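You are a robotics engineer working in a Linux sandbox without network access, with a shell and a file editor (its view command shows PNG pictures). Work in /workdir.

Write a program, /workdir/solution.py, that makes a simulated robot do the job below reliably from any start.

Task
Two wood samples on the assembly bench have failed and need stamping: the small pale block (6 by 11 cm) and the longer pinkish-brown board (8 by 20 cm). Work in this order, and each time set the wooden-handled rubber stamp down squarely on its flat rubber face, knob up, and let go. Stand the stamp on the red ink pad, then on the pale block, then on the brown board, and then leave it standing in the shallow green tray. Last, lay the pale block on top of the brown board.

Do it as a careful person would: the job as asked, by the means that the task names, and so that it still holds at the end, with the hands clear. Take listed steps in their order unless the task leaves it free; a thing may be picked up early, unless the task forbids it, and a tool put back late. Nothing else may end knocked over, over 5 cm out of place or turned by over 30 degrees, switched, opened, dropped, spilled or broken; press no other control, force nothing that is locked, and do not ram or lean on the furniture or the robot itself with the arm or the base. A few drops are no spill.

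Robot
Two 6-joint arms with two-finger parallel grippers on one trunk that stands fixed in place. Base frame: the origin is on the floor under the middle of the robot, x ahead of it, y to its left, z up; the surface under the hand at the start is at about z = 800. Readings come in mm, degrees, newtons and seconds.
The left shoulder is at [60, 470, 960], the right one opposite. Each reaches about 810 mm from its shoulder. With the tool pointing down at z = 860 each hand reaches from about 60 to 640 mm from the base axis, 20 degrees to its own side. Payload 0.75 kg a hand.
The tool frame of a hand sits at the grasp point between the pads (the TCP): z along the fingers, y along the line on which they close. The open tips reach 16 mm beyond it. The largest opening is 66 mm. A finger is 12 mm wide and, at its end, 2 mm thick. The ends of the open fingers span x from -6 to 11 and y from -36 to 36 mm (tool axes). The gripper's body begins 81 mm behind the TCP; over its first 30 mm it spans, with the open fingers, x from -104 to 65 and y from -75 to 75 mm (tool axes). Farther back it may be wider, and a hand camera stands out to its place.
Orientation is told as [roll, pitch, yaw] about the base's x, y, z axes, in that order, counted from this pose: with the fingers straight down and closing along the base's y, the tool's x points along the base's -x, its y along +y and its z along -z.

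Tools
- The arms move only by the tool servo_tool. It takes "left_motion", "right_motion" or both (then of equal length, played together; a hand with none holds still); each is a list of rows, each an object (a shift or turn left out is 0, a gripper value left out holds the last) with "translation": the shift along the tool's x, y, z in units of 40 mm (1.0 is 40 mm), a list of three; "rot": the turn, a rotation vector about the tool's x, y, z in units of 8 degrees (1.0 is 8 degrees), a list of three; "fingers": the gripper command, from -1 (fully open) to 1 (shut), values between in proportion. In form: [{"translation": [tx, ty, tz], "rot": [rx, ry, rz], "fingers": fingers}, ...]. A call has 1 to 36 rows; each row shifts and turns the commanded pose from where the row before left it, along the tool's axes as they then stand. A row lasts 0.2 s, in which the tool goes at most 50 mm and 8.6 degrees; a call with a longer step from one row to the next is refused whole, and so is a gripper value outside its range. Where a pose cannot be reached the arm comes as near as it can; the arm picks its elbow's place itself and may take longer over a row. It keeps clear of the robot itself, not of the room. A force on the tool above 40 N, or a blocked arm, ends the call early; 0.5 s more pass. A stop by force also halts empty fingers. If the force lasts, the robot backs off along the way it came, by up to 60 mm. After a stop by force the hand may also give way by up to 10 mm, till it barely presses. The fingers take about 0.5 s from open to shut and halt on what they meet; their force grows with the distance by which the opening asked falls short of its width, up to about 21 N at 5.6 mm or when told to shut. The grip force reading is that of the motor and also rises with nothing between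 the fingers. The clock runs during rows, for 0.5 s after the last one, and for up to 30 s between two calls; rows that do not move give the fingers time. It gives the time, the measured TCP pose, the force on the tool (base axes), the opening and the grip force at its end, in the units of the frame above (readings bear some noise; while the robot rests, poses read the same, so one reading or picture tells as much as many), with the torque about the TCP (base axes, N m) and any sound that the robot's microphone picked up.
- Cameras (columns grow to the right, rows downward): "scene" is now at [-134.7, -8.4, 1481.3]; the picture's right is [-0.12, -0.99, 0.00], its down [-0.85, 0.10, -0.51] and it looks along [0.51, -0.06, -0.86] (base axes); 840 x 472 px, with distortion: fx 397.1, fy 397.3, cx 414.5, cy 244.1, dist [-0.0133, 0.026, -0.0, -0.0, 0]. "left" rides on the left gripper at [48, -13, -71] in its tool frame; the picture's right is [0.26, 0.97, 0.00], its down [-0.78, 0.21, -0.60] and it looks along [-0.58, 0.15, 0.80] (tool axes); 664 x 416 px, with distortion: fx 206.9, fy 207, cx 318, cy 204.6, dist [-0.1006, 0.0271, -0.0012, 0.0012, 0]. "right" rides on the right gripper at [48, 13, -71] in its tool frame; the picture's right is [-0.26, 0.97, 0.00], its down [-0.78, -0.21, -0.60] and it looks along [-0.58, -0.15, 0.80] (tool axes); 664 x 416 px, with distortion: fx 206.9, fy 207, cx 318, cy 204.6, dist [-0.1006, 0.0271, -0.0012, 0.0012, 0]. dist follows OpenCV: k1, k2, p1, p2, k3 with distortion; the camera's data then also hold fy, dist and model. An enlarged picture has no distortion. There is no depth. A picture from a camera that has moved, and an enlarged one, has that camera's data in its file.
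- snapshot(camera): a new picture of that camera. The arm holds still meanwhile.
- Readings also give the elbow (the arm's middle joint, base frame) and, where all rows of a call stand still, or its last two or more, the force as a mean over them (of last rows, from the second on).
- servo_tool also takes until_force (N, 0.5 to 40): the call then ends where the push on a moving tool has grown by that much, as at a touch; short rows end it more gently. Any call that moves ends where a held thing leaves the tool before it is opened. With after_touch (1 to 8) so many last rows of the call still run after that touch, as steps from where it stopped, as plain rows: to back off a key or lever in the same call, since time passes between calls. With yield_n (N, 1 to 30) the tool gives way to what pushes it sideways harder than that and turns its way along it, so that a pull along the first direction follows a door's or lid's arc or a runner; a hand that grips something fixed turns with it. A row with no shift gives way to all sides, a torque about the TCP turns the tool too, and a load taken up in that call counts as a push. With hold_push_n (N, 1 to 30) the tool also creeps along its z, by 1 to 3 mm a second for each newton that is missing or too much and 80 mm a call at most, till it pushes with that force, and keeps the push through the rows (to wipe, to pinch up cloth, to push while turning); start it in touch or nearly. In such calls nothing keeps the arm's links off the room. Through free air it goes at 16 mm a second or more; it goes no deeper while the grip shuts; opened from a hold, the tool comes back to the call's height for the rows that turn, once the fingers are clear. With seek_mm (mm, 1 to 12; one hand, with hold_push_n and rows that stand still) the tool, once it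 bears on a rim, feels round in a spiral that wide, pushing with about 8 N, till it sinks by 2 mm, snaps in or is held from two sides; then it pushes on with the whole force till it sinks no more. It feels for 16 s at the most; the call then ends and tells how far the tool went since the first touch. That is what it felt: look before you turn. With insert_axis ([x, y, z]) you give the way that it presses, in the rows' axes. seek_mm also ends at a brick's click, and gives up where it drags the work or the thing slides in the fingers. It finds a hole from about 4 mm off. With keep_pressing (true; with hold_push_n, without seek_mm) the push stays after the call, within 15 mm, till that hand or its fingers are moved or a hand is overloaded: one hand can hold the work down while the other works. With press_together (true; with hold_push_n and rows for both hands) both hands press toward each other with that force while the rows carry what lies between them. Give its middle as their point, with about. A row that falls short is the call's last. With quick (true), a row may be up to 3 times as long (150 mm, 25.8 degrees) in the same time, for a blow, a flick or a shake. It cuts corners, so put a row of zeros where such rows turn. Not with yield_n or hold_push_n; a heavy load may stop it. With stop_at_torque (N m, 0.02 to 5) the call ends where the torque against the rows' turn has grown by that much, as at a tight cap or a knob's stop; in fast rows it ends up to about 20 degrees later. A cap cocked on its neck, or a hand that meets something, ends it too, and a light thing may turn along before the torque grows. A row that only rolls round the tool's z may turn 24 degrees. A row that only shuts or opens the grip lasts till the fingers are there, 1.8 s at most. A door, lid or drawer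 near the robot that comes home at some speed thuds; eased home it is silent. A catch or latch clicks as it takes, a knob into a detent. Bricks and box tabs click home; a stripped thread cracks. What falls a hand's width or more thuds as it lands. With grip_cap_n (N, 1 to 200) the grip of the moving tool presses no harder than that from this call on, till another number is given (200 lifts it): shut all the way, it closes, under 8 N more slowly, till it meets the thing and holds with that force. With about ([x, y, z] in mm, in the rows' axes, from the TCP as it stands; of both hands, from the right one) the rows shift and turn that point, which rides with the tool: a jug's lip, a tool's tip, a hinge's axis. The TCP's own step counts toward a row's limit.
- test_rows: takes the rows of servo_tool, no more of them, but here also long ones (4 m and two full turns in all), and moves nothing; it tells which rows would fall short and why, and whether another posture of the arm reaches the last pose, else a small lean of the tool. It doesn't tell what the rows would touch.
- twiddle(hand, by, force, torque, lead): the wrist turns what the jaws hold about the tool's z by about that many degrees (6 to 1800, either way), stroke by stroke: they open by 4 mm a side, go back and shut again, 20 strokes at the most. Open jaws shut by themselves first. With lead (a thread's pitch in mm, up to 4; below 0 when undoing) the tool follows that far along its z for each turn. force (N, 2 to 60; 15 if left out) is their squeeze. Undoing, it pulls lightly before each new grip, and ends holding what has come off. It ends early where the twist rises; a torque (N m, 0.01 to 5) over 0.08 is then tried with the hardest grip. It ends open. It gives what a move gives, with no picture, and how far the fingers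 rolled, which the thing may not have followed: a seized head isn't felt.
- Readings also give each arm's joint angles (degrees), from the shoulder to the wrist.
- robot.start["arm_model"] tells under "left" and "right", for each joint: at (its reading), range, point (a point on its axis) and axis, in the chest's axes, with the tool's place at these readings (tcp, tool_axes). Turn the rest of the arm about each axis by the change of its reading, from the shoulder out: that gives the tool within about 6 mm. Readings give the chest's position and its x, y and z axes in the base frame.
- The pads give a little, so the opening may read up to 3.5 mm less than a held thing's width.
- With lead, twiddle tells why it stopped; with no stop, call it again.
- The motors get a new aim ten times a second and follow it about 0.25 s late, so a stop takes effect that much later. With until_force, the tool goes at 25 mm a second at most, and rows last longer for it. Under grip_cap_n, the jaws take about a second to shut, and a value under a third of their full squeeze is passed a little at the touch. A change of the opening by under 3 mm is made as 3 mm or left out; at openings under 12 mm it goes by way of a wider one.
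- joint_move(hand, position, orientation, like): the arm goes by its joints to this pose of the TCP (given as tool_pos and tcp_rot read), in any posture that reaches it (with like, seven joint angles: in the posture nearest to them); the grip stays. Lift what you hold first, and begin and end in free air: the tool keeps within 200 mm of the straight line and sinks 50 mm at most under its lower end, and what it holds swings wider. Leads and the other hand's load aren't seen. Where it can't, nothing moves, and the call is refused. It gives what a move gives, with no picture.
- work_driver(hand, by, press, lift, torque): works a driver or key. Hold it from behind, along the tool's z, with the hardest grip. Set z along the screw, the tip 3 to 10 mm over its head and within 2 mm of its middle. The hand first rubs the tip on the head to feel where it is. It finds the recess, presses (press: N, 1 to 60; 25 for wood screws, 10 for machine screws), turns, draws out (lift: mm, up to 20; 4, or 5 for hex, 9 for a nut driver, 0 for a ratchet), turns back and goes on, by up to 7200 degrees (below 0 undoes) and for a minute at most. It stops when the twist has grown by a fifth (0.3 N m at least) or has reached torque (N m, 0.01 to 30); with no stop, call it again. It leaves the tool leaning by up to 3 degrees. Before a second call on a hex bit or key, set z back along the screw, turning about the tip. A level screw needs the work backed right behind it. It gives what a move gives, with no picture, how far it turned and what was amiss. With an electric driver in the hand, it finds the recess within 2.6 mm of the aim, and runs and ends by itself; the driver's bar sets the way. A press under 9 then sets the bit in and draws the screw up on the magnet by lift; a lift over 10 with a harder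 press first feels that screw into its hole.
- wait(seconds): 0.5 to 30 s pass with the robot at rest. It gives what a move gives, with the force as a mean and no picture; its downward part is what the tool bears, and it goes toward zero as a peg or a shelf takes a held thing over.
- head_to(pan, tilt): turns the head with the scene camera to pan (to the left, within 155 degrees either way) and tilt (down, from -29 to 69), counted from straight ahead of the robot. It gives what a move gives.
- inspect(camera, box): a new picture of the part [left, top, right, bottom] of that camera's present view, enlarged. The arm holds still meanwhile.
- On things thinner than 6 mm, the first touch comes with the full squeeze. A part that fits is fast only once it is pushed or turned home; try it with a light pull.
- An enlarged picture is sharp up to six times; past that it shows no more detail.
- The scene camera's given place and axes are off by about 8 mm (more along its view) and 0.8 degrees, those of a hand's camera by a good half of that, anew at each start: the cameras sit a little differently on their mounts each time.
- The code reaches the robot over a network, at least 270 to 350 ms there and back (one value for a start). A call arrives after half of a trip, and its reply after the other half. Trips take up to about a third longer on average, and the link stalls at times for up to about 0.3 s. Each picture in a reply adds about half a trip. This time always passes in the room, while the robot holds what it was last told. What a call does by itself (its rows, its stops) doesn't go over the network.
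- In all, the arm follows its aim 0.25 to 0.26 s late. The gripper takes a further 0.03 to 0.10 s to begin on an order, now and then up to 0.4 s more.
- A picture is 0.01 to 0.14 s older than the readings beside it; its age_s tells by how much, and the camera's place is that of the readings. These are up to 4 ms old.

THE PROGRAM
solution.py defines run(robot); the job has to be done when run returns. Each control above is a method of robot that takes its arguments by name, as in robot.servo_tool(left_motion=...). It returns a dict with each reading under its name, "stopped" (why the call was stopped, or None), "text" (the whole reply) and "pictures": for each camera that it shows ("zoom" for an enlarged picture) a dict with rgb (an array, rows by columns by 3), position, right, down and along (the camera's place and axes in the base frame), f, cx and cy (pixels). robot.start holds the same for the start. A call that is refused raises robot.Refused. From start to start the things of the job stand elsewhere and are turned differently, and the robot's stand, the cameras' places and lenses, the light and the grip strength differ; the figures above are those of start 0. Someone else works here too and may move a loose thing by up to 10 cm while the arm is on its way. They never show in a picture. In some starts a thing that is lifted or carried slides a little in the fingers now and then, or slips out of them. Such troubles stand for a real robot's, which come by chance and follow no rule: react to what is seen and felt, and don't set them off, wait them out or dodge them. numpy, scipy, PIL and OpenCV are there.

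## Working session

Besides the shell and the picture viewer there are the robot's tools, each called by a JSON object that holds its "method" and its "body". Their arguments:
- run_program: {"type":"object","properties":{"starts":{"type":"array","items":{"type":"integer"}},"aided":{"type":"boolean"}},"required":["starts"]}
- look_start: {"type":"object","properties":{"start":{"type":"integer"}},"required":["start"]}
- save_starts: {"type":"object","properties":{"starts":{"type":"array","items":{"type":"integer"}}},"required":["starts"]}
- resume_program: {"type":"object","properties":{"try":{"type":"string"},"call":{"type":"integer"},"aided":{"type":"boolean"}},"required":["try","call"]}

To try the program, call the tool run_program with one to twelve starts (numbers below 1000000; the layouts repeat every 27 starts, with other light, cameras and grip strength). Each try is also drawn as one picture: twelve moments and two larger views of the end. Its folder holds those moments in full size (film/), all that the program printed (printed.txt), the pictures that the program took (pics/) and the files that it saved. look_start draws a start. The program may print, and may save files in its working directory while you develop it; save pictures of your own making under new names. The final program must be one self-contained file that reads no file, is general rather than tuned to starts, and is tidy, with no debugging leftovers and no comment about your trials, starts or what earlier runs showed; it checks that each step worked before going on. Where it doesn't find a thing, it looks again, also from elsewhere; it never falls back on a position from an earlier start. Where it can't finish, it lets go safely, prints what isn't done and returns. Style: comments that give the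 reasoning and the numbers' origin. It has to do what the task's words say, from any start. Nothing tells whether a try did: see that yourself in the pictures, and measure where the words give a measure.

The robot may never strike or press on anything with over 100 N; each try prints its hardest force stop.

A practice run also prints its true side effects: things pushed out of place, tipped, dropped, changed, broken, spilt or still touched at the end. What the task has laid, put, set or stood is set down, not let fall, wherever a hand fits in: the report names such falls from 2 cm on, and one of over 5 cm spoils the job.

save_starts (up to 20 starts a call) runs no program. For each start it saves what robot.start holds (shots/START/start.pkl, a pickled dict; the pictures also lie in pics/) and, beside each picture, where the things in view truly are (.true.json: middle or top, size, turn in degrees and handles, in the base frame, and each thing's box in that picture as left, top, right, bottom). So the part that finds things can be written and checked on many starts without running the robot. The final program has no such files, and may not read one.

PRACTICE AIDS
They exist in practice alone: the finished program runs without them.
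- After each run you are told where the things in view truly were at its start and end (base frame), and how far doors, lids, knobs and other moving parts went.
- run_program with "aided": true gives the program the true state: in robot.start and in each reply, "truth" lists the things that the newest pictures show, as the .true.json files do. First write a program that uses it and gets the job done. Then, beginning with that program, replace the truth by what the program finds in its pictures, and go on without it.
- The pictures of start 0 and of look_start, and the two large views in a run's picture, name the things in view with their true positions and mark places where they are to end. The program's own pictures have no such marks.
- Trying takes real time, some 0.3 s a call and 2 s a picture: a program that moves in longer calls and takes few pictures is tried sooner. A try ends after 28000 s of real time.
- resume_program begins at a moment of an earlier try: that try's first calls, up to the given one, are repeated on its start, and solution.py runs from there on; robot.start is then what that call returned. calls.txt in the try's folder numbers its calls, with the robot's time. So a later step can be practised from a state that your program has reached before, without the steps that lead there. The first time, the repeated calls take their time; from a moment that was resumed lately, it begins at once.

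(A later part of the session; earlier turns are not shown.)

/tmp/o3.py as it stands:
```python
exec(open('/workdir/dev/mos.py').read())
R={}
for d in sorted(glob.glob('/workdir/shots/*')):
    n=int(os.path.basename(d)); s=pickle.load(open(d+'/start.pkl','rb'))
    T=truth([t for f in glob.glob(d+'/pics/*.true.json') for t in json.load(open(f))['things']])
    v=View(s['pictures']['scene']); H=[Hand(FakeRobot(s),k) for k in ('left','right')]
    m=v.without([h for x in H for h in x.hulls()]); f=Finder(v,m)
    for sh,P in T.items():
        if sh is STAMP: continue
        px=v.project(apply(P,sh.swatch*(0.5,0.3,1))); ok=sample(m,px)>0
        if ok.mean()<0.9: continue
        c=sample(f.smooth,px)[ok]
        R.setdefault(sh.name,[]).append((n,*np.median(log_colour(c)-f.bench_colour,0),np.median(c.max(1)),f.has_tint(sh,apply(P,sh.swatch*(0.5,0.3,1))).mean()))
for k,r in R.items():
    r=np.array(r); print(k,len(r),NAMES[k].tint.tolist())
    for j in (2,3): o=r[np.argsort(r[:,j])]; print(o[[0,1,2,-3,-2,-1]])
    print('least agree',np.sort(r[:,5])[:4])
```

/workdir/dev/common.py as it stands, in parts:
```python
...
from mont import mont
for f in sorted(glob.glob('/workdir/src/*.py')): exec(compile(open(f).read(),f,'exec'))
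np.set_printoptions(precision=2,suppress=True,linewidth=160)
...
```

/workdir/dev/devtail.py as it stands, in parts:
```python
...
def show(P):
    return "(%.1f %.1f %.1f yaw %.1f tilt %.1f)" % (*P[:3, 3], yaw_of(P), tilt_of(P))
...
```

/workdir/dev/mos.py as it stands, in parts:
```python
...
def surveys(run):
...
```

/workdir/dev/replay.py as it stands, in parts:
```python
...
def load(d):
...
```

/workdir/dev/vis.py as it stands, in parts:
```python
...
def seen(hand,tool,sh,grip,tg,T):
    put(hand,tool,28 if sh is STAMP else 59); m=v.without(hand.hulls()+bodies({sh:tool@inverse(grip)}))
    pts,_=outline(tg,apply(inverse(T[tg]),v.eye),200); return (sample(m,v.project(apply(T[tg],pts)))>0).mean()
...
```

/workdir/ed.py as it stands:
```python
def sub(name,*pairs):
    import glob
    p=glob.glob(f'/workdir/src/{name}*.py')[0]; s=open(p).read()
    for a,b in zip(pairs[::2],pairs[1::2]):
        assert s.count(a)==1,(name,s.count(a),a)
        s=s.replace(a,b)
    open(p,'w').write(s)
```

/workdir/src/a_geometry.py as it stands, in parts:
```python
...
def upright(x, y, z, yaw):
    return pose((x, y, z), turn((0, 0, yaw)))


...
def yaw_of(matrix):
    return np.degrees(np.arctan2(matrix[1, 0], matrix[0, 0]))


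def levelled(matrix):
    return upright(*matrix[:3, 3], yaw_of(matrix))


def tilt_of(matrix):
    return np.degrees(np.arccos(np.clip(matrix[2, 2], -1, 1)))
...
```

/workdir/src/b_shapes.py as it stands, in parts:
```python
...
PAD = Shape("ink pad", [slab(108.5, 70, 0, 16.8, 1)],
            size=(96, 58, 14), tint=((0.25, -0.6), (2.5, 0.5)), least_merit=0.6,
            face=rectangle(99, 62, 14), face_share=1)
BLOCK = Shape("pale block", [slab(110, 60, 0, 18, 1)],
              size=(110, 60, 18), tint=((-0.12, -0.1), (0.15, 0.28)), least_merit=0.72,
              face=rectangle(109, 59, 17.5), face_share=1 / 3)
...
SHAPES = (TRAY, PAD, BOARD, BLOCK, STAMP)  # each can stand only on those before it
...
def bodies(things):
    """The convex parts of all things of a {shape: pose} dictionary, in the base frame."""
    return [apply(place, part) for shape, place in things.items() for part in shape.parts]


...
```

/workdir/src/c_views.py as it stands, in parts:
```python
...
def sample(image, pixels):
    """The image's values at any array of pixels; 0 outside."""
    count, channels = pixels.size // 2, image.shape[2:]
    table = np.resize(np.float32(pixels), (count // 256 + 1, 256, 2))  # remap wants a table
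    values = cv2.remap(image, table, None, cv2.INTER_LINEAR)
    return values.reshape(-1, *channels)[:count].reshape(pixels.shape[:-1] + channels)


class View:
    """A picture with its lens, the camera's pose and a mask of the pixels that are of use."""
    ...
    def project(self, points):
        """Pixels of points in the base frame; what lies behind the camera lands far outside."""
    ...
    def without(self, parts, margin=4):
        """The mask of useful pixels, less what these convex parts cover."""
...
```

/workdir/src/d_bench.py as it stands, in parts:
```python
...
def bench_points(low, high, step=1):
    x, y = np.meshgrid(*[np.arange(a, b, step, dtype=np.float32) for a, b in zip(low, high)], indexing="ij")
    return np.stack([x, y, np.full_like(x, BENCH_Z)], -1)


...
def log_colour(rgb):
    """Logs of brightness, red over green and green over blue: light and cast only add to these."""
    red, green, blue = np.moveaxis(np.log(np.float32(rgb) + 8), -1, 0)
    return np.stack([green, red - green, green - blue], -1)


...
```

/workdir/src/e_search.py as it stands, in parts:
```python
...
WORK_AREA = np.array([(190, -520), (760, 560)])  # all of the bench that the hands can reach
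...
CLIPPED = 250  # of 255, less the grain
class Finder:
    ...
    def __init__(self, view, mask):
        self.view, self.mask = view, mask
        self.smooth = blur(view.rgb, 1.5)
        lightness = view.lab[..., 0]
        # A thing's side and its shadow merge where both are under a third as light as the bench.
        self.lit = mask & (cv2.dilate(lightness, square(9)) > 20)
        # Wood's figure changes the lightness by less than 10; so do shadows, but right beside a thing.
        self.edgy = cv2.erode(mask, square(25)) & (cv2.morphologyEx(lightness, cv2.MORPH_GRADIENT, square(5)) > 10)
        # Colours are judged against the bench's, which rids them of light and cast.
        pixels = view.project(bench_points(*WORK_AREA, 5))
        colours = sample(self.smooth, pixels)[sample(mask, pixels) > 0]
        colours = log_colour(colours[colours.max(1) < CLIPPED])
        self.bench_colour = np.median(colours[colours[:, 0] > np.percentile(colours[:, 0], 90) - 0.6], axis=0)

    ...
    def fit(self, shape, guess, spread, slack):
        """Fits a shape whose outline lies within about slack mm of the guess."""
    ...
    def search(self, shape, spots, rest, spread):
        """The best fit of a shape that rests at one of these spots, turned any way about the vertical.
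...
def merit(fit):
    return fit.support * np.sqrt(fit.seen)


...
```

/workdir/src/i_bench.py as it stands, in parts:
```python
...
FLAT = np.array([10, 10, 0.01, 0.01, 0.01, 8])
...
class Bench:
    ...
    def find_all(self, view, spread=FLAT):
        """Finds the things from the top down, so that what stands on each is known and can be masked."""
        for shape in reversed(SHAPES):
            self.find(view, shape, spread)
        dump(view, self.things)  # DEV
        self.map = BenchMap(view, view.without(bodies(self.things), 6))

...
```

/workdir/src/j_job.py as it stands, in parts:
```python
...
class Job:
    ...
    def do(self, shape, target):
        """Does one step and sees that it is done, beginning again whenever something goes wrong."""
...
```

```bash
cd /workdir; cat dev/cal.py dev/srch.py dev/chance.py; cat dev/replay.py; ls /tmp/ms | wc -l; ls /tmp/hv
```

```text
# first survey of replayed runs, with the scene camera's given pose made worse
import sys,importlib.util
exec(open('/workdir/dev/common.py').read())
spec=importlib.util.spec_from_file_location('replay','/workdir/dev/replay.py'); rp=importlib.util.module_from_spec(spec); spec.loader.exec_module(rp)
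from PIL import Image
def load(d,n=16):
    out=[(a,{},r) for a,r in map(json.loads,open(f'/workdir/runs/{d}/replies.txt').readlines()[:n+6])]
    files=sorted(glob.glob(f'/workdir/runs/{d}/pics/*.png'),key=lambda f:int(os.path.basename(f).split('_')[0])); rd=lambda f:np.array(Image.open(f).convert('RGB'))
    for c,p in out[0][2]['pictures'].items(): p['rgb']=rd(f'/workdir/runs/{d}/pics/000_{c}.png')
    files=[f for f in files if not os.path.basename(f).startswith('000')]
    for a,k,r in out[1:]:
        for c,p in r['pictures'].items(): p['rgb']=rd(files.pop(0))
    return out
lines=[]
def log(*a): lines.append(' '.join(map(str,a)))
for run in sys.argv[2:]:
  for dz in eval(sys.argv[1]):
    L=load(run); lines.clear(); t=time.time()
    L=[L[0]]+[x for x in L[1:] if x[0]!='servo_tool']
    for a,k,r in L:
        if 'zoom' in r['pictures']: r['pictures']['zoom']['position']=np.array(r['pictures']['zoom']['position'])+(0,0,dz)
    j=Job(rp.Replay(L)); j.calibrate()
    S=[l for l in lines if l.startswith('survey')]
    m=lambda l:l.split()[-2]
    T=layout(int(run.split('start')[1]))
    err=max(norm((j.bench.things[s][:2,3]-T[s][:2,3])) if s in j.bench.things else 999 for s in SHAPES)
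    print(run[-3:],dz,' '.join(map(m,S[:5])),'|',' '.join(map(m,S[5:])),'|',[l for l in lines if l.startswith('level')][0].replace('np.float64','')[:75],'err %.1f'%err,'%.0fs'%(time.time()-t),flush=True)
# fresh searches in many surveys, with small shifts of the camera, against the logged poses
exec(open('/workdir/dev/mos.py').read())
def log(*a): pass
rng=np.random.default_rng(1)
for run in sys.argv[1:]:
    S=surveys(run); out=[]; t=time.time()
    for v,T in S[::2]:
        d=np.append(rng.uniform(-2,2,2),rng.uniform(-3,3)); v.pose=nudged(v.pose,d)
        for sh in reversed(SHAPES):
            b=Bench(None); b.things={k:nudged(P,d*(1,1,0)) for k,P in T.items()}; P=b.things.pop(sh)
            f=b.search(v,sh,FLAT,P[:3,3]+np.append(rng.uniform(-60,60,2),0),130)
            e=norm(f.pose[:3,3]-P[:3,3])
            out.append('%s%.2f/%.0f'%('!' if e>5 or merit(f)<sh.least_merit+.08 else '',merit(f),e))
        out.append('|')
    print(run[-3:],' '.join(out),'%.0fs'%(time.time()-t),flush=True)
# true merits (at the logged pose) against the best chance fit (true thing masked) in the surveys of runs
exec(open('/workdir/dev/mos.py').read())
def log(*a): pass
for run in sys.argv[1:]:
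    S=surveys(run); t=time.time(); out=[]
    lo={sh:(9,) for sh in SHAPES}
    T0=S[0][1]
    for v,T in S[:6]:
        for sh in SHAPES:
            b=Bench(None); b.things=dict(T); b.things[BOARD]=T0[BOARD]; P=b.things.pop(sh)
            f=b.fit(v,sh,P,FLAT); lo[sh]=min(lo[sh],(merit(f),f.support,f.seen))
    v,T=S[0]; clear=v.clear
    for sh in reversed(SHAPES):
        b=Bench(None); b.things=dict(T); P=b.things.pop(sh)
        v.clear=clear; v.clear=v.without(bodies({sh:P}),8)
        f=b.search(v,sh,FLAT,0,np.inf)
        out.append('%s %.2f(%.2f) vs %.2f'%(sh.name[-5:],lo[sh][0],lo[sh][1],merit(f)))
    print(run[-3:],' | '.join(out),'%.0fs'%(time.time()-t),flush=True)
import sys,pickle,os,runpy
def load(d):
    import json; out=[(n,{},r) for n,r in map(json.loads,open(f'/workdir/runs/{d}/replies.txt'))]
    import glob; from PIL import Image; import numpy as np
    files=sorted(glob.glob(f'/workdir/runs/{d}/pics/*.png'),key=lambda f:int(os.path.basename(f).split('_')[0])); rd=lambda f:np.array(Image.open(f).convert('RGB'))
    for c,p in out[0][2]['pictures'].items(): p['rgb']=rd(f'/workdir/runs/{d}/pics/000_{c}.png')
    files=[f for f in files if not os.path.basename(f).startswith('000')]
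    for n,k,r in out[1:]:
        for c,p in r['pictures'].items():
            f=files.pop(0); assert f.endswith(c+'.png'),(f,c); p['rgb']=rd(f)
    return out
class Replay:
    replay=True
    class Refused(Exception): pass
    def __init__(s,L): s.L=L; s.start=L[0][2]; s.i=0
    def __getattr__(s,name):
        def call(**k):
            s.i+=1
            if s.i>=len(s.L) or s.L[s.i][0]!=name: print('REPLAY ENDS at',s.i,name); sys.exit()
            return s.L[s.i][2]
        return call
if __name__=='__main__':
    L=load(sys.argv[1]); d='/tmp/rp/'+sys.argv[1][-3:]; os.makedirs(d,exist_ok=True); os.chdir(d)
    runpy.run_path('/workdir/solution.py')['run'](Replay(L))
37
109.pkl
110.pkl
111.pkl
```

```bash
cd /workdir; cat > /tmp/e.py <<'EOF'
from ed import sub
sub('b_', 'tint=((0.0, -0.06), (0.35, 0.28))', 'tint=((-0.03, -0.08), (0.35, 0.28))', 'tint=((-1.5, -0.2), (-0.15, 0.8))', 'tint=((-1.5, -0.2), (-0.1, 0.8))')
print('ok')
EOF
PYTHONPATH=/workdir python3 /tmp/e.py
cat > /tmp/o4.py <<'EOF'
exec(open('/workdir/dev/mos.py').read())
S=surveys('017_start2008')
T0=dict(S[0][1]); T0[BLOCK]=upright(377.4,310.4,800,177.1)
for i,(v,T) in enumerate(S[:3]):
    b=Bench(None); 
    t=time.time(); b.find_all(v); print(time.time()-t)
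    # phantom test: true block masked
    b.things.pop(BLOCK); clear=v.clear; v.clear=v.without(bodies({BLOCK:T0[BLOCK]}),8)
    b.things.pop(PAD,None) if i==2 else None
    f=b.search(v,BLOCK,FLAT,0,np.inf); print('chance',show(f.pose),merit(f))
EOF
python3 /tmp/o4.py; grep -c 'look.*False' runs/017_*/log.txt; grep 'look' runs/017_start2008/log.txt | cut -c1-100
```

```text
ok
survey stamp (431.1 135.3 800.0 yaw 58.9 tilt 0.0) 0.94 1.00
survey pale block (375.4 310.0 800.0 yaw -3.0 tilt 0.0) 0.97 1.00
survey brown board (327.1 61.2 800.0 yaw 91.1 tilt 0.0) 1.00 1.00
survey ink pad (608.8 107.3 800.0 yaw 139.9 tilt 0.0) 0.97 1.00
survey green tray (613.9 -110.0 800.0 yaw 173.7 tilt 0.0) 0.95 1.00
21.469223737716675
chance (471.7 413.8 800.0 yaw 94.1 tilt 0.0) 0.5333333333333333
survey stamp (625.9 108.5 800.0 yaw 141.1 tilt 0.0) 0.93 0.99
survey pale block (375.5 310.0 800.0 yaw -3.0 tilt 0.0) 0.97 1.00
survey brown board (327.1 61.2 800.0 yaw 91.1 tilt 0.0) 0.99 1.00
survey ink pad (608.5 107.1 800.0 yaw 139.9 tilt 0.0) 0.96 0.80
survey green tray (613.9 -110.0 800.0 yaw 173.7 tilt 0.0) 0.95 1.00
23.20891523361206
chance (471.4 415.4 800.0 yaw 92.1 tilt 0.0) 0.5208333333333334
survey stamp (625.9 108.5 800.0 yaw 141.1 tilt 0.0) 0.93 0.99
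survey pale block (375.5 309.9 800.0 yaw -3.0 tilt 0.0) 0.97 1.00
survey brown board (327.1 61.2 800.0 yaw 91.1 tilt 0.0) 0.99 1.00
survey ink pad (608.5 107.1 800.0 yaw 139.9 tilt 0.0) 0.96 0.79
survey green tray (613.9 -110.0 800.0 yaw 173.7 tilt 0.0) 0.95 1.00
21.524017572402954
chance (471.2 420.7 800.0 yaw 92.2 tilt 0.0) 0.5416666666666666
runs/017_start106/log.txt:0
runs/017_start121/log.txt:1
runs/017_start2001/log.txt:0
runs/017_start2002/log.txt:0
runs/017_start2003/log.txt:0
runs/017_start2004/log.txt:0
runs/017_start2005/log.txt:0
runs/017_start2006/log.txt:0
runs/017_start2007/log.txt:0
runs/017_start2008/log.txt:0
runs/017_start2009/log.txt:0
runs/017_start2010/log.txt:0
  look left True error [-1.7  6.  -0.8  3.8 -1.3  0.2] q [27.5  0.4 98.  -0.1 82.1 27.4]
  look right True error [-5.9 10.2  0.6  2.8  0.2  1.9] q [56.3 37.7 47.2 -0.  95.9 56.1]
  look left True error [ 0.9 -1.7  7.1  1.7 -3.4 -0. ] q [ 61.5  38.6  70.1 -38.8  83.7 114.8]
  look left True error [ 1.2 -2.4  6.8  1.8 -3.2 -0.7] q [ 56.5  40.2  77.7 -40.3  75.  114.1]
  look left True error [ 1.  -2.   6.8  1.9 -3.3 -0.7] q [ 56.4  41.3  75.  -39.   78.  114.5]
  look left True error [ 0.8 -1.3  6.8  1.9 -3.3 -0.3] q [ 56.4  37.6  72.4 -38.3  83.  110.6]
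  look left True error [-9.2 -1.5 -6.8  3.  -0.8 -0.7] q [ 26.8  44.5  61.1  33.6  42.4 -45.1]
  look left True error [-9.7 -2.5 -6.3  2.9 -0.7 -0.8] q [ 26.8  45.1  62.9  34.4  37.3 -47.8]
  look left True error [-0.2  5.2 -1.7  3.3 -2.1  0.1] q [43.8  9.7 90.4  2.7 78.7 44. ]
  look right True error [-3.9 10.   0.8  2.8 -0.3  1.5] q [45.7 10.8 90.1 -2.  81.4 47.7]
  look left True error [-2.5  4.8 -2.2  3.7 -1.6  0.9] q [33.7 33.6 54.2  3.6 92.4 33.7]
  look left True error [-0.1  4.6 -2.1  3.3 -2.1  0.1] q [44.5 10.  90.4  4.  78.2 43. ]
  look left True error [-5.  -0.1 -2.4  2.8 -1.6 -0.1] q [36.5 30.3 73.9 -3.  41.  11.5]
```

```bash
cd /workdir; (python3 dev/chance.py 017_start121 017_start2001 017_start2003 017_start2005 017_start2006 > /tmp/c1.txt 2>&1 &  python3 dev/chance.py 017_start106 017_start2002 017_start2004 017_start2009 017_start2010 > /tmp/c2.txt 2>&1; wait); cat /tmp/c1.txt /tmp/c2.txt
```

```text
121 stamp 0.84(0.89) vs 0.38 | block 0.84(0.96) vs 0.56 | board 0.69(0.98) vs 0.29 | k pad 0.81(0.96) vs 0.35 |  tray 0.79(0.93) vs 0.38 60s
001 stamp 0.88(0.88) vs 0.42 | block 0.84(0.95) vs 0.46 | board 0.94(0.99) vs 0.47 | k pad 0.85(0.97) vs 0.27 |  tray 0.80(0.85) vs 0.29 63s
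003 stamp 0.90(0.91) vs 0.38 | block 0.85(0.97) vs 0.48 | board 0.83(0.99) vs 0.47 | k pad 0.85(0.96) vs 0.32 |  tray 0.94(0.94) vs 0.33 60s
005 stamp 0.92(0.94) vs 0.42 | block 0.87(0.99) vs 0.49 | board 0.68(0.90) vs 0.51 | k pad 0.89(0.97) vs 0.29 |  tray 0.71(0.72) vs 0.24 63s
006 stamp 0.88(0.95) vs 0.31 | block 0.85(0.96) vs 0.55 | board 0.68(0.92) vs 0.55 | k pad 0.88(0.97) vs 0.16 |  tray 0.89(0.93) vs 0.11 60s
106 stamp 0.90(0.90) vs 0.43 | block 0.90(0.96) vs 0.52 | board 0.94(0.98) vs 0.41 | k pad 0.85(0.97) vs 0.31 |  tray 0.93(0.94) vs 0.27 61s
002 stamp 0.86(0.92) vs 0.41 | block 0.94(0.99) vs 0.47 | board 0.74(0.99) vs 0.42 | k pad 0.85(0.97) vs 0.28 |  tray 0.94(0.95) vs 0.38 61s
004 stamp 0.84(0.90) vs 0.46 | block 0.91(0.98) vs 0.37 | board 0.92(0.97) vs 0.35 | k pad 0.88(0.97) vs 0.35 |  tray 0.92(0.94) vs 0.24 60s
009 stamp 0.77(0.80) vs 0.43 | block 0.86(0.97) vs 0.52 | board 0.83(1.00) vs 0.55 | k pad 0.90(0.97) vs 0.21 |  tray 0.88(0.93) vs 0.16 62s
010 stamp 0.91(0.94) vs 0.29 | block 0.84(0.96) vs 0.37 | board 0.94(0.99) vs 0.36 | k pad 0.88(0.97) vs 0.43 |  tray 0.92(0.95) vs 0.29 60s
```

```bash
cd /workdir; cat > /tmp/o5.py <<'EOF'
exec(open('/workdir/dev/mos.py').read())
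def log(*a): pass
def regain(v,g):
    rgb=np.uint8(np.clip(np.float32(v.rgb)*g,0,255)); P=v.pose
    w=View(dict(rgb=rgb,position=P[:3,3],right=P[:3,0],down=P[:3,1],along=P[:3,2],f=v.focal[0],fy=v.focal[1],cx=v.centre[0],cy=v.centre[1],dist=v.distortion)); w.clear=v.clear; return w
for run in sys.argv[1:]:
    S=surveys(run)
    px=S[0][0].project(bench_points(*WORK_AREA,5)); med=np.median(sample(S[0][0].rgb,px)[sample(S[0][0].clear,px)>0][:,1])
    for level in (90,215,240):
        out=[]
        lo={sh:9 for sh in SHAPES}
        for v,T in S[:6]:
            w=regain(v,level/med)
            for sh in SHAPES:
                b=Bench(None); b.things=dict(T); P=b.things.pop(sh)
                f=b.fit(w,sh,P,FLAT); lo[sh]=min(lo[sh],f.support)
        print(run[-3:],int(med),level,' '.join('%s %.2f'%(s.name[-5:],m) for s,m in lo.items()),flush=True)
EOF
(python3 /tmp/o5.py 017_start121 017_start2001 017_start2003 017_start2005 017_start2006 > /tmp/c1.txt 2>&1 &  python3 /tmp/o5.py 017_start106 017_start2002 017_start2004 017_start2009 017_start2010 > /tmp/c2.txt 2>&1; wait); cat /tmp/c1.txt /tmp/c2.txt
```

```text
121 125 90  tray 0.92 k pad 0.95 board 0.98 block 0.96 stamp 0.89
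121 125 215  tray 0.94 k pad 0.97 board 0.95 block 0.94 stamp 0.86
121 125 240  tray 0.95 k pad 0.97 board 0.96 block 0.84 stamp 0.85
001 149 90  tray 0.84 k pad 0.96 board 0.98 block 0.90 stamp 0.84
001 149 215  tray 0.86 k pad 0.97 board 0.98 block 0.94 stamp 0.87
001 149 240  tray 0.93 k pad 0.97 board 0.98 block 0.91 stamp 0.89
003 128 90  tray 0.93 k pad 0.96 board 0.99 block 0.97 stamp 0.92
003 128 215  tray 0.94 k pad 0.96 board 0.93 block 0.94 stamp 0.88
003 128 240  tray 0.93 k pad 0.97 board 0.89 block 0.94 stamp 0.88
005 127 90  tray 0.80 k pad 0.97 board 0.93 block 0.99 stamp 0.94
005 127 215  tray 0.74 k pad 0.97 board 0.93 block 0.92 stamp 0.92
005 127 240  tray 0.82 k pad 0.96 board 0.96 block 0.93 stamp 0.90
006 102 90  tray 0.92 k pad 0.97 board 0.91 block 0.96 stamp 0.92
006 102 215  tray 0.90 k pad 0.98 board 0.95 block 0.94 stamp 0.93
006 102 240  tray 0.86 k pad 0.98 board 0.95 block 0.93 stamp 0.93
106 133 90  tray 0.93 k pad 0.96 board 0.98 block 0.96 stamp 0.87
106 133 215  tray 0.95 k pad 0.97 board 0.91 block 0.94 stamp 0.85
106 133 240  tray 0.95 k pad 0.97 board 0.91 block 0.94 stamp 0.85
002 133 90  tray 0.94 k pad 0.96 board 0.98 block 0.97 stamp 0.91
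002 133 215  tray 0.95 k pad 0.97 board 0.98 block 0.90 stamp 0.91
002 133 240  tray 0.95 k pad 0.97 board 0.98 block 0.92 stamp 0.92
004 159 90  tray 0.91 k pad 0.96 board 0.96 block 0.97 stamp 0.88
004 159 215  tray 0.93 k pad 0.97 board 0.95 block 0.97 stamp 0.86
004 159 240  tray 0.93 k pad 0.97 board 0.94 block 0.95 stamp 0.86
009 114 90  tray 0.93 k pad 0.96 board 0.99 block 0.97 stamp 0.79
009 114 215  tray 0.94 k pad 0.97 board 0.97 block 0.96 stamp 0.80
009 114 240  tray 0.93 k pad 0.97 board 0.97 block 0.95 stamp 0.79
010 142 90  tray 0.94 k pad 0.96 board 1.00 block 0.97 stamp 0.93
010 142 215  tray 0.95 k pad 0.97 board 1.00 block 0.96 stamp 0.89
010 142 240  tray 0.95 k pad 0.97 board 0.98 block 0.94 stamp 0.88
```

```bash
cd /workdir; cat build.sh; ./build.sh final; cat > dev/lint.py <<'EOF'
import ast,re,collections
src=open('/workdir/solution.py').read(); t=ast.parse(src)
loads=collections.Counter()
for n in ast.walk(t):
    if isinstance(n,ast.Name) and isinstance(n.ctx,ast.Load): loads[n.id]+=1
    if isinstance(n,ast.Attribute) and isinstance(n.ctx,ast.Load): loads[n.attr]+=1
for n in ast.walk(t):
    if isinstance(n,(ast.FunctionDef,ast.ClassDef)) and not loads[n.name] and not n.name.startswith('__'): print('unused def',n.name)
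    if isinstance(n,ast.Name) and isinstance(n.ctx,ast.Store) and not loads[n.id] and n.id!='_': print('unused name',n.id,n.lineno)
    if isinstance(n,ast.Attribute) and isinstance(n.ctx,ast.Store) and not loads[n.attr]: print('unused attr',n.attr,n.lineno)
    if isinstance(n,ast.FunctionDef):
        L={x.id for x in ast.walk(n) if isinstance(x,ast.Name) and isinstance(x.ctx,ast.Load)}
        for a in n.args.args:
            if a.arg not in L and a.arg!='self': print('unused arg',n.name,a.arg)
        for x in ast.walk(n):
            if isinstance(x,ast.Name) and isinstance(x.ctx,ast.Store) and x.id not in L and x.id!='_': print('unused local',n.name,x.id)
import builtins
defined={n.id for n in ast.walk(t) if isinstance(n,ast.Name) and isinstance(n.ctx,ast.Store)}|{n.name for n in ast.walk(t) if isinstance(n,(ast.FunctionDef,ast.ClassDef,ast.ExceptHandler))}|{a.arg for n in ast.walk(t) if isinstance(n,ast.arguments) for a in n.args+([n.vararg] if n.vararg else [])}|{(a.asname or a.name) for n in ast.walk(t) if isinstance(n,(ast.Import,ast.ImportFrom)) for a in n.names}|set(dir(builtins))
print('undefined',{n.id for n in ast.walk(t) if isinstance(n,ast.Name)}-defined)
for i,l in enumerate(src.splitlines(),1):
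    if len(l)>120 or l!=l.rstrip() or 'DEV' in l: print(i,len(l),l[:60])
print([m.start() for m in re.finditer(r'\n{4,}',src)], len(src.splitlines()))
EOF
python3 dev/lint.py; head -30 solution.py
```

```text
#!/bin/bash
# build.sh dev|final
cd /workdir
if [ "$1" = final ]; then cat src/*.py | grep -v '# DEV$' > solution.py; else cat src/*.py dev/devtail.py > solution.py; fi
python3 -m py_compile solution.py && wc -l solution.py
1467 solution.py
unused def levelled
unused def run
undefined set()
[22165] 1467
import itertools
from collections import namedtuple
from contextlib import suppress

import cv2
import numpy as np
from scipy.optimize import least_squares
from scipy.spatial.transform import Rotation

# ---------------------------------------------------------------------------
# Poses: 4 x 4 matrices or stacks of them, in mm and degrees
# ---------------------------------------------------------------------------

BENCH_Z = 800.0
UP = np.array([0.0, 0.0, 1.0])
DOWN = np.diag([-1.0, 1.0, -1.0])  # the tool's axes at roll = pitch = yaw = 0


def pose(position=(0, 0, 0), axes=np.eye(3)):
    matrix = np.zeros(np.shape(position)[:-1] + (4, 4))
    matrix[..., :3, :3], matrix[..., :3, 3], matrix[..., 3, 3] = axes, position, 1
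    return matrix


def turn(vector):
    return Rotation.from_rotvec(vector, degrees=True).as_matrix()


def turn_vector(axes):
    return Rotation.from_matrix(axes).as_rotvec(degrees=True)
```

```bash
cd /workdir; cat > /tmp/e.py <<'EOF'
from ed import sub
sub('e_', '''        colours = sample(self.smooth, pixels)[sample(mask, pixels) > 0]
        colours = log_colour(colours[colours.max(1) < CLIPPED])
''', '''        bare = sample(mask, pixels) > 0
        colours = log_colour(sample(self.smooth, pixels)[bare if bare.any() else ~bare])
''')
sub('a_', '''def levelled(matrix):
    return upright(*matrix[:3, 3], yaw_of(matrix))


''', '', '''import itertools
''', '''"""Stamps two wood samples, leaves the stamp in the tray and lays the block on the board.

The things are found by fitting their outlines to enlarged pictures from the scene camera.
The arms' readings are some millimetres and degrees off, so a hand is located by matching the
bench's grain in its own camera with that overview, and the same camera guides it as it takes
a thing and sets it down. After each step the bench is surveyed again, and a step that hasn't
worked is planned anew from what is seen.
"""

import itertools
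''')
print('ok')
import glob
for i,f in enumerate(sorted(glob.glob('/workdir/src/*.py'))):
    s=open(f).read().strip('\n')+'\n'
    open(f,'w').write(('\n\n' if i else '')+s)
EOF
PYTHONPATH=/workdir python3 /tmp/e.py; ./build.sh final; python3 dev/lint.py
sed -i 's/(90,215,240)/(215,240)/' /tmp/o5.py
(python3 /tmp/o5.py 017_start121 017_start2001 017_start2003 017_start2005 017_start2006 > /tmp/c1.txt 2>&1 &  python3 /tmp/o5.py 017_start106 017_start2002 017_start2004 017_start2009 017_start2010 > /tmp/c2.txt 2>&1; wait); cat /tmp/c1.txt /tmp/c2.txt; python3 /tmp/o3.py | grep -E 'least|^[a-z]|2008'
python3 - <<'EOF'
import glob,pickle,numpy as np
r=np.array([[p[k] for k in('f','cx','cy')] for f in glob.glob('/workdir/shots/*/start.pkl') for p in [pickle.load(open(f,'rb'))['pictures']['scene']]]); print(r.min(0),r.max(0))
EOF
```

```text
ok
1473 solution.py
unused def run
undefined set()
[] 1473
121 125 215  tray 0.94 k pad 0.97 board 0.95 block 0.94 stamp 0.86
121 125 240  tray 0.95 k pad 0.97 board 0.96 block 0.84 stamp 0.85
001 149 215  tray 0.86 k pad 0.97 board 0.98 block 0.94 stamp 0.87
001 149 240  tray 0.93 k pad 0.97 board 0.98 block 0.91 stamp 0.89
003 128 215  tray 0.94 k pad 0.96 board 0.93 block 0.91 stamp 0.88
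003 128 240  tray 0.93 k pad 0.97 board 0.89 block 0.80 stamp 0.88
005 127 215  tray 0.74 k pad 0.97 board 0.93 block 0.92 stamp 0.92
005 127 240  tray 0.82 k pad 0.96 board 0.96 block 0.93 stamp 0.90
006 102 215  tray 0.90 k pad 0.98 board 0.95 block 0.89 stamp 0.93
006 102 240  tray 0.86 k pad 0.98 board 0.95 block 0.88 stamp 0.93
106 133 215  tray 0.95 k pad 0.97 board 0.91 block 0.91 stamp 0.85
106 133 240  tray 0.95 k pad 0.97 board 0.73 block 0.94 stamp 0.85
002 133 215  tray 0.95 k pad 0.97 board 0.98 block 0.90 stamp 0.91
002 133 240  tray 0.95 k pad 0.97 board 0.98 block 0.92 stamp 0.92
004 159 215  tray 0.93 k pad 0.97 board 0.95 block 0.97 stamp 0.86
004 159 240  tray 0.93 k pad 0.97 board 0.94 block 0.95 stamp 0.86
009 114 215  tray 0.94 k pad 0.97 board 0.97 block 0.96 stamp 0.80
009 114 240  tray 0.93 k pad 0.97 board 0.97 block 0.95 stamp 0.79
010 142 215  tray 0.95 k pad 0.97 board 1.00 block 0.92 stamp 0.89
010 142 240  tray 0.95 k pad 0.97 board 0.98 block 0.80 stamp 0.88
ink pad 70 [[0.25, -0.6], [2.5, 0.5]]
least agree [0.8 1.  1.  1. ]
pale block 119 [[-0.12, -0.1], [0.15, 0.28]]
[[2008.      0.03   -0.02   -0.15  255.      1.  ]
least agree [0.76 0.8  1.   1.  ]
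brown board 119 [[-0.03, -0.08], [0.35, 0.28]]
[[2008.     -0.04    0.05    0.07  255.      1.  ]
least agree [1. 1. 1. 1.]
green tray 59 [[-1.5, -0.2], [-0.1, 0.8]]
least agree [1. 1. 1. 1.]
[292.9 414.5 244.1] [405.2 414.5 244.1]
```

```bash
cd /workdir; cat > /tmp/e.py <<'EOF'
from ed import sub
sub('e_', '''        # Colours are judged against the bench's, which rids them of light and cast.
''', '''        # Colours are judged against the bench's, which rids them of light and cast. If none of it
        # shows, nothing on it does, and any colour will do.
''')
sub('i_', 'A picture, enlarged 3.8 times, round a direction given as slopes to the camera\'s axis.', 'A picture, enlarged about four times, round a direction given as slopes to the camera\'s axis.')
print('ok')
EOF
PYTHONPATH=/workdir python3 /tmp/e.py; ./build.sh final; python3 dev/lint.py; ./build.sh dev; python3 /tmp/o4.py | grep -E 'pale|chance'
```

```text
ok
1474 solution.py
unused def run
undefined set()
[] 1474
1534 solution.py
survey pale block (375.4 310.0 800.0 yaw 177.0 tilt 0.0) 0.98 1.00
chance (471.7 413.8 800.0 yaw 94.1 tilt 0.0) 0.5333333333333333
survey pale block (375.5 310.0 800.0 yaw 177.0 tilt 0.0) 0.97 1.00
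chance (472.0 407.4 800.0 yaw 94.4 tilt 0.0) 0.5062805822972124
survey pale block (375.5 309.9 800.0 yaw 177.0 tilt 0.0) 0.97 1.00
chance (471.2 420.7 800.0 yaw 92.2 tilt 0.0) 0.5416666666666666
```

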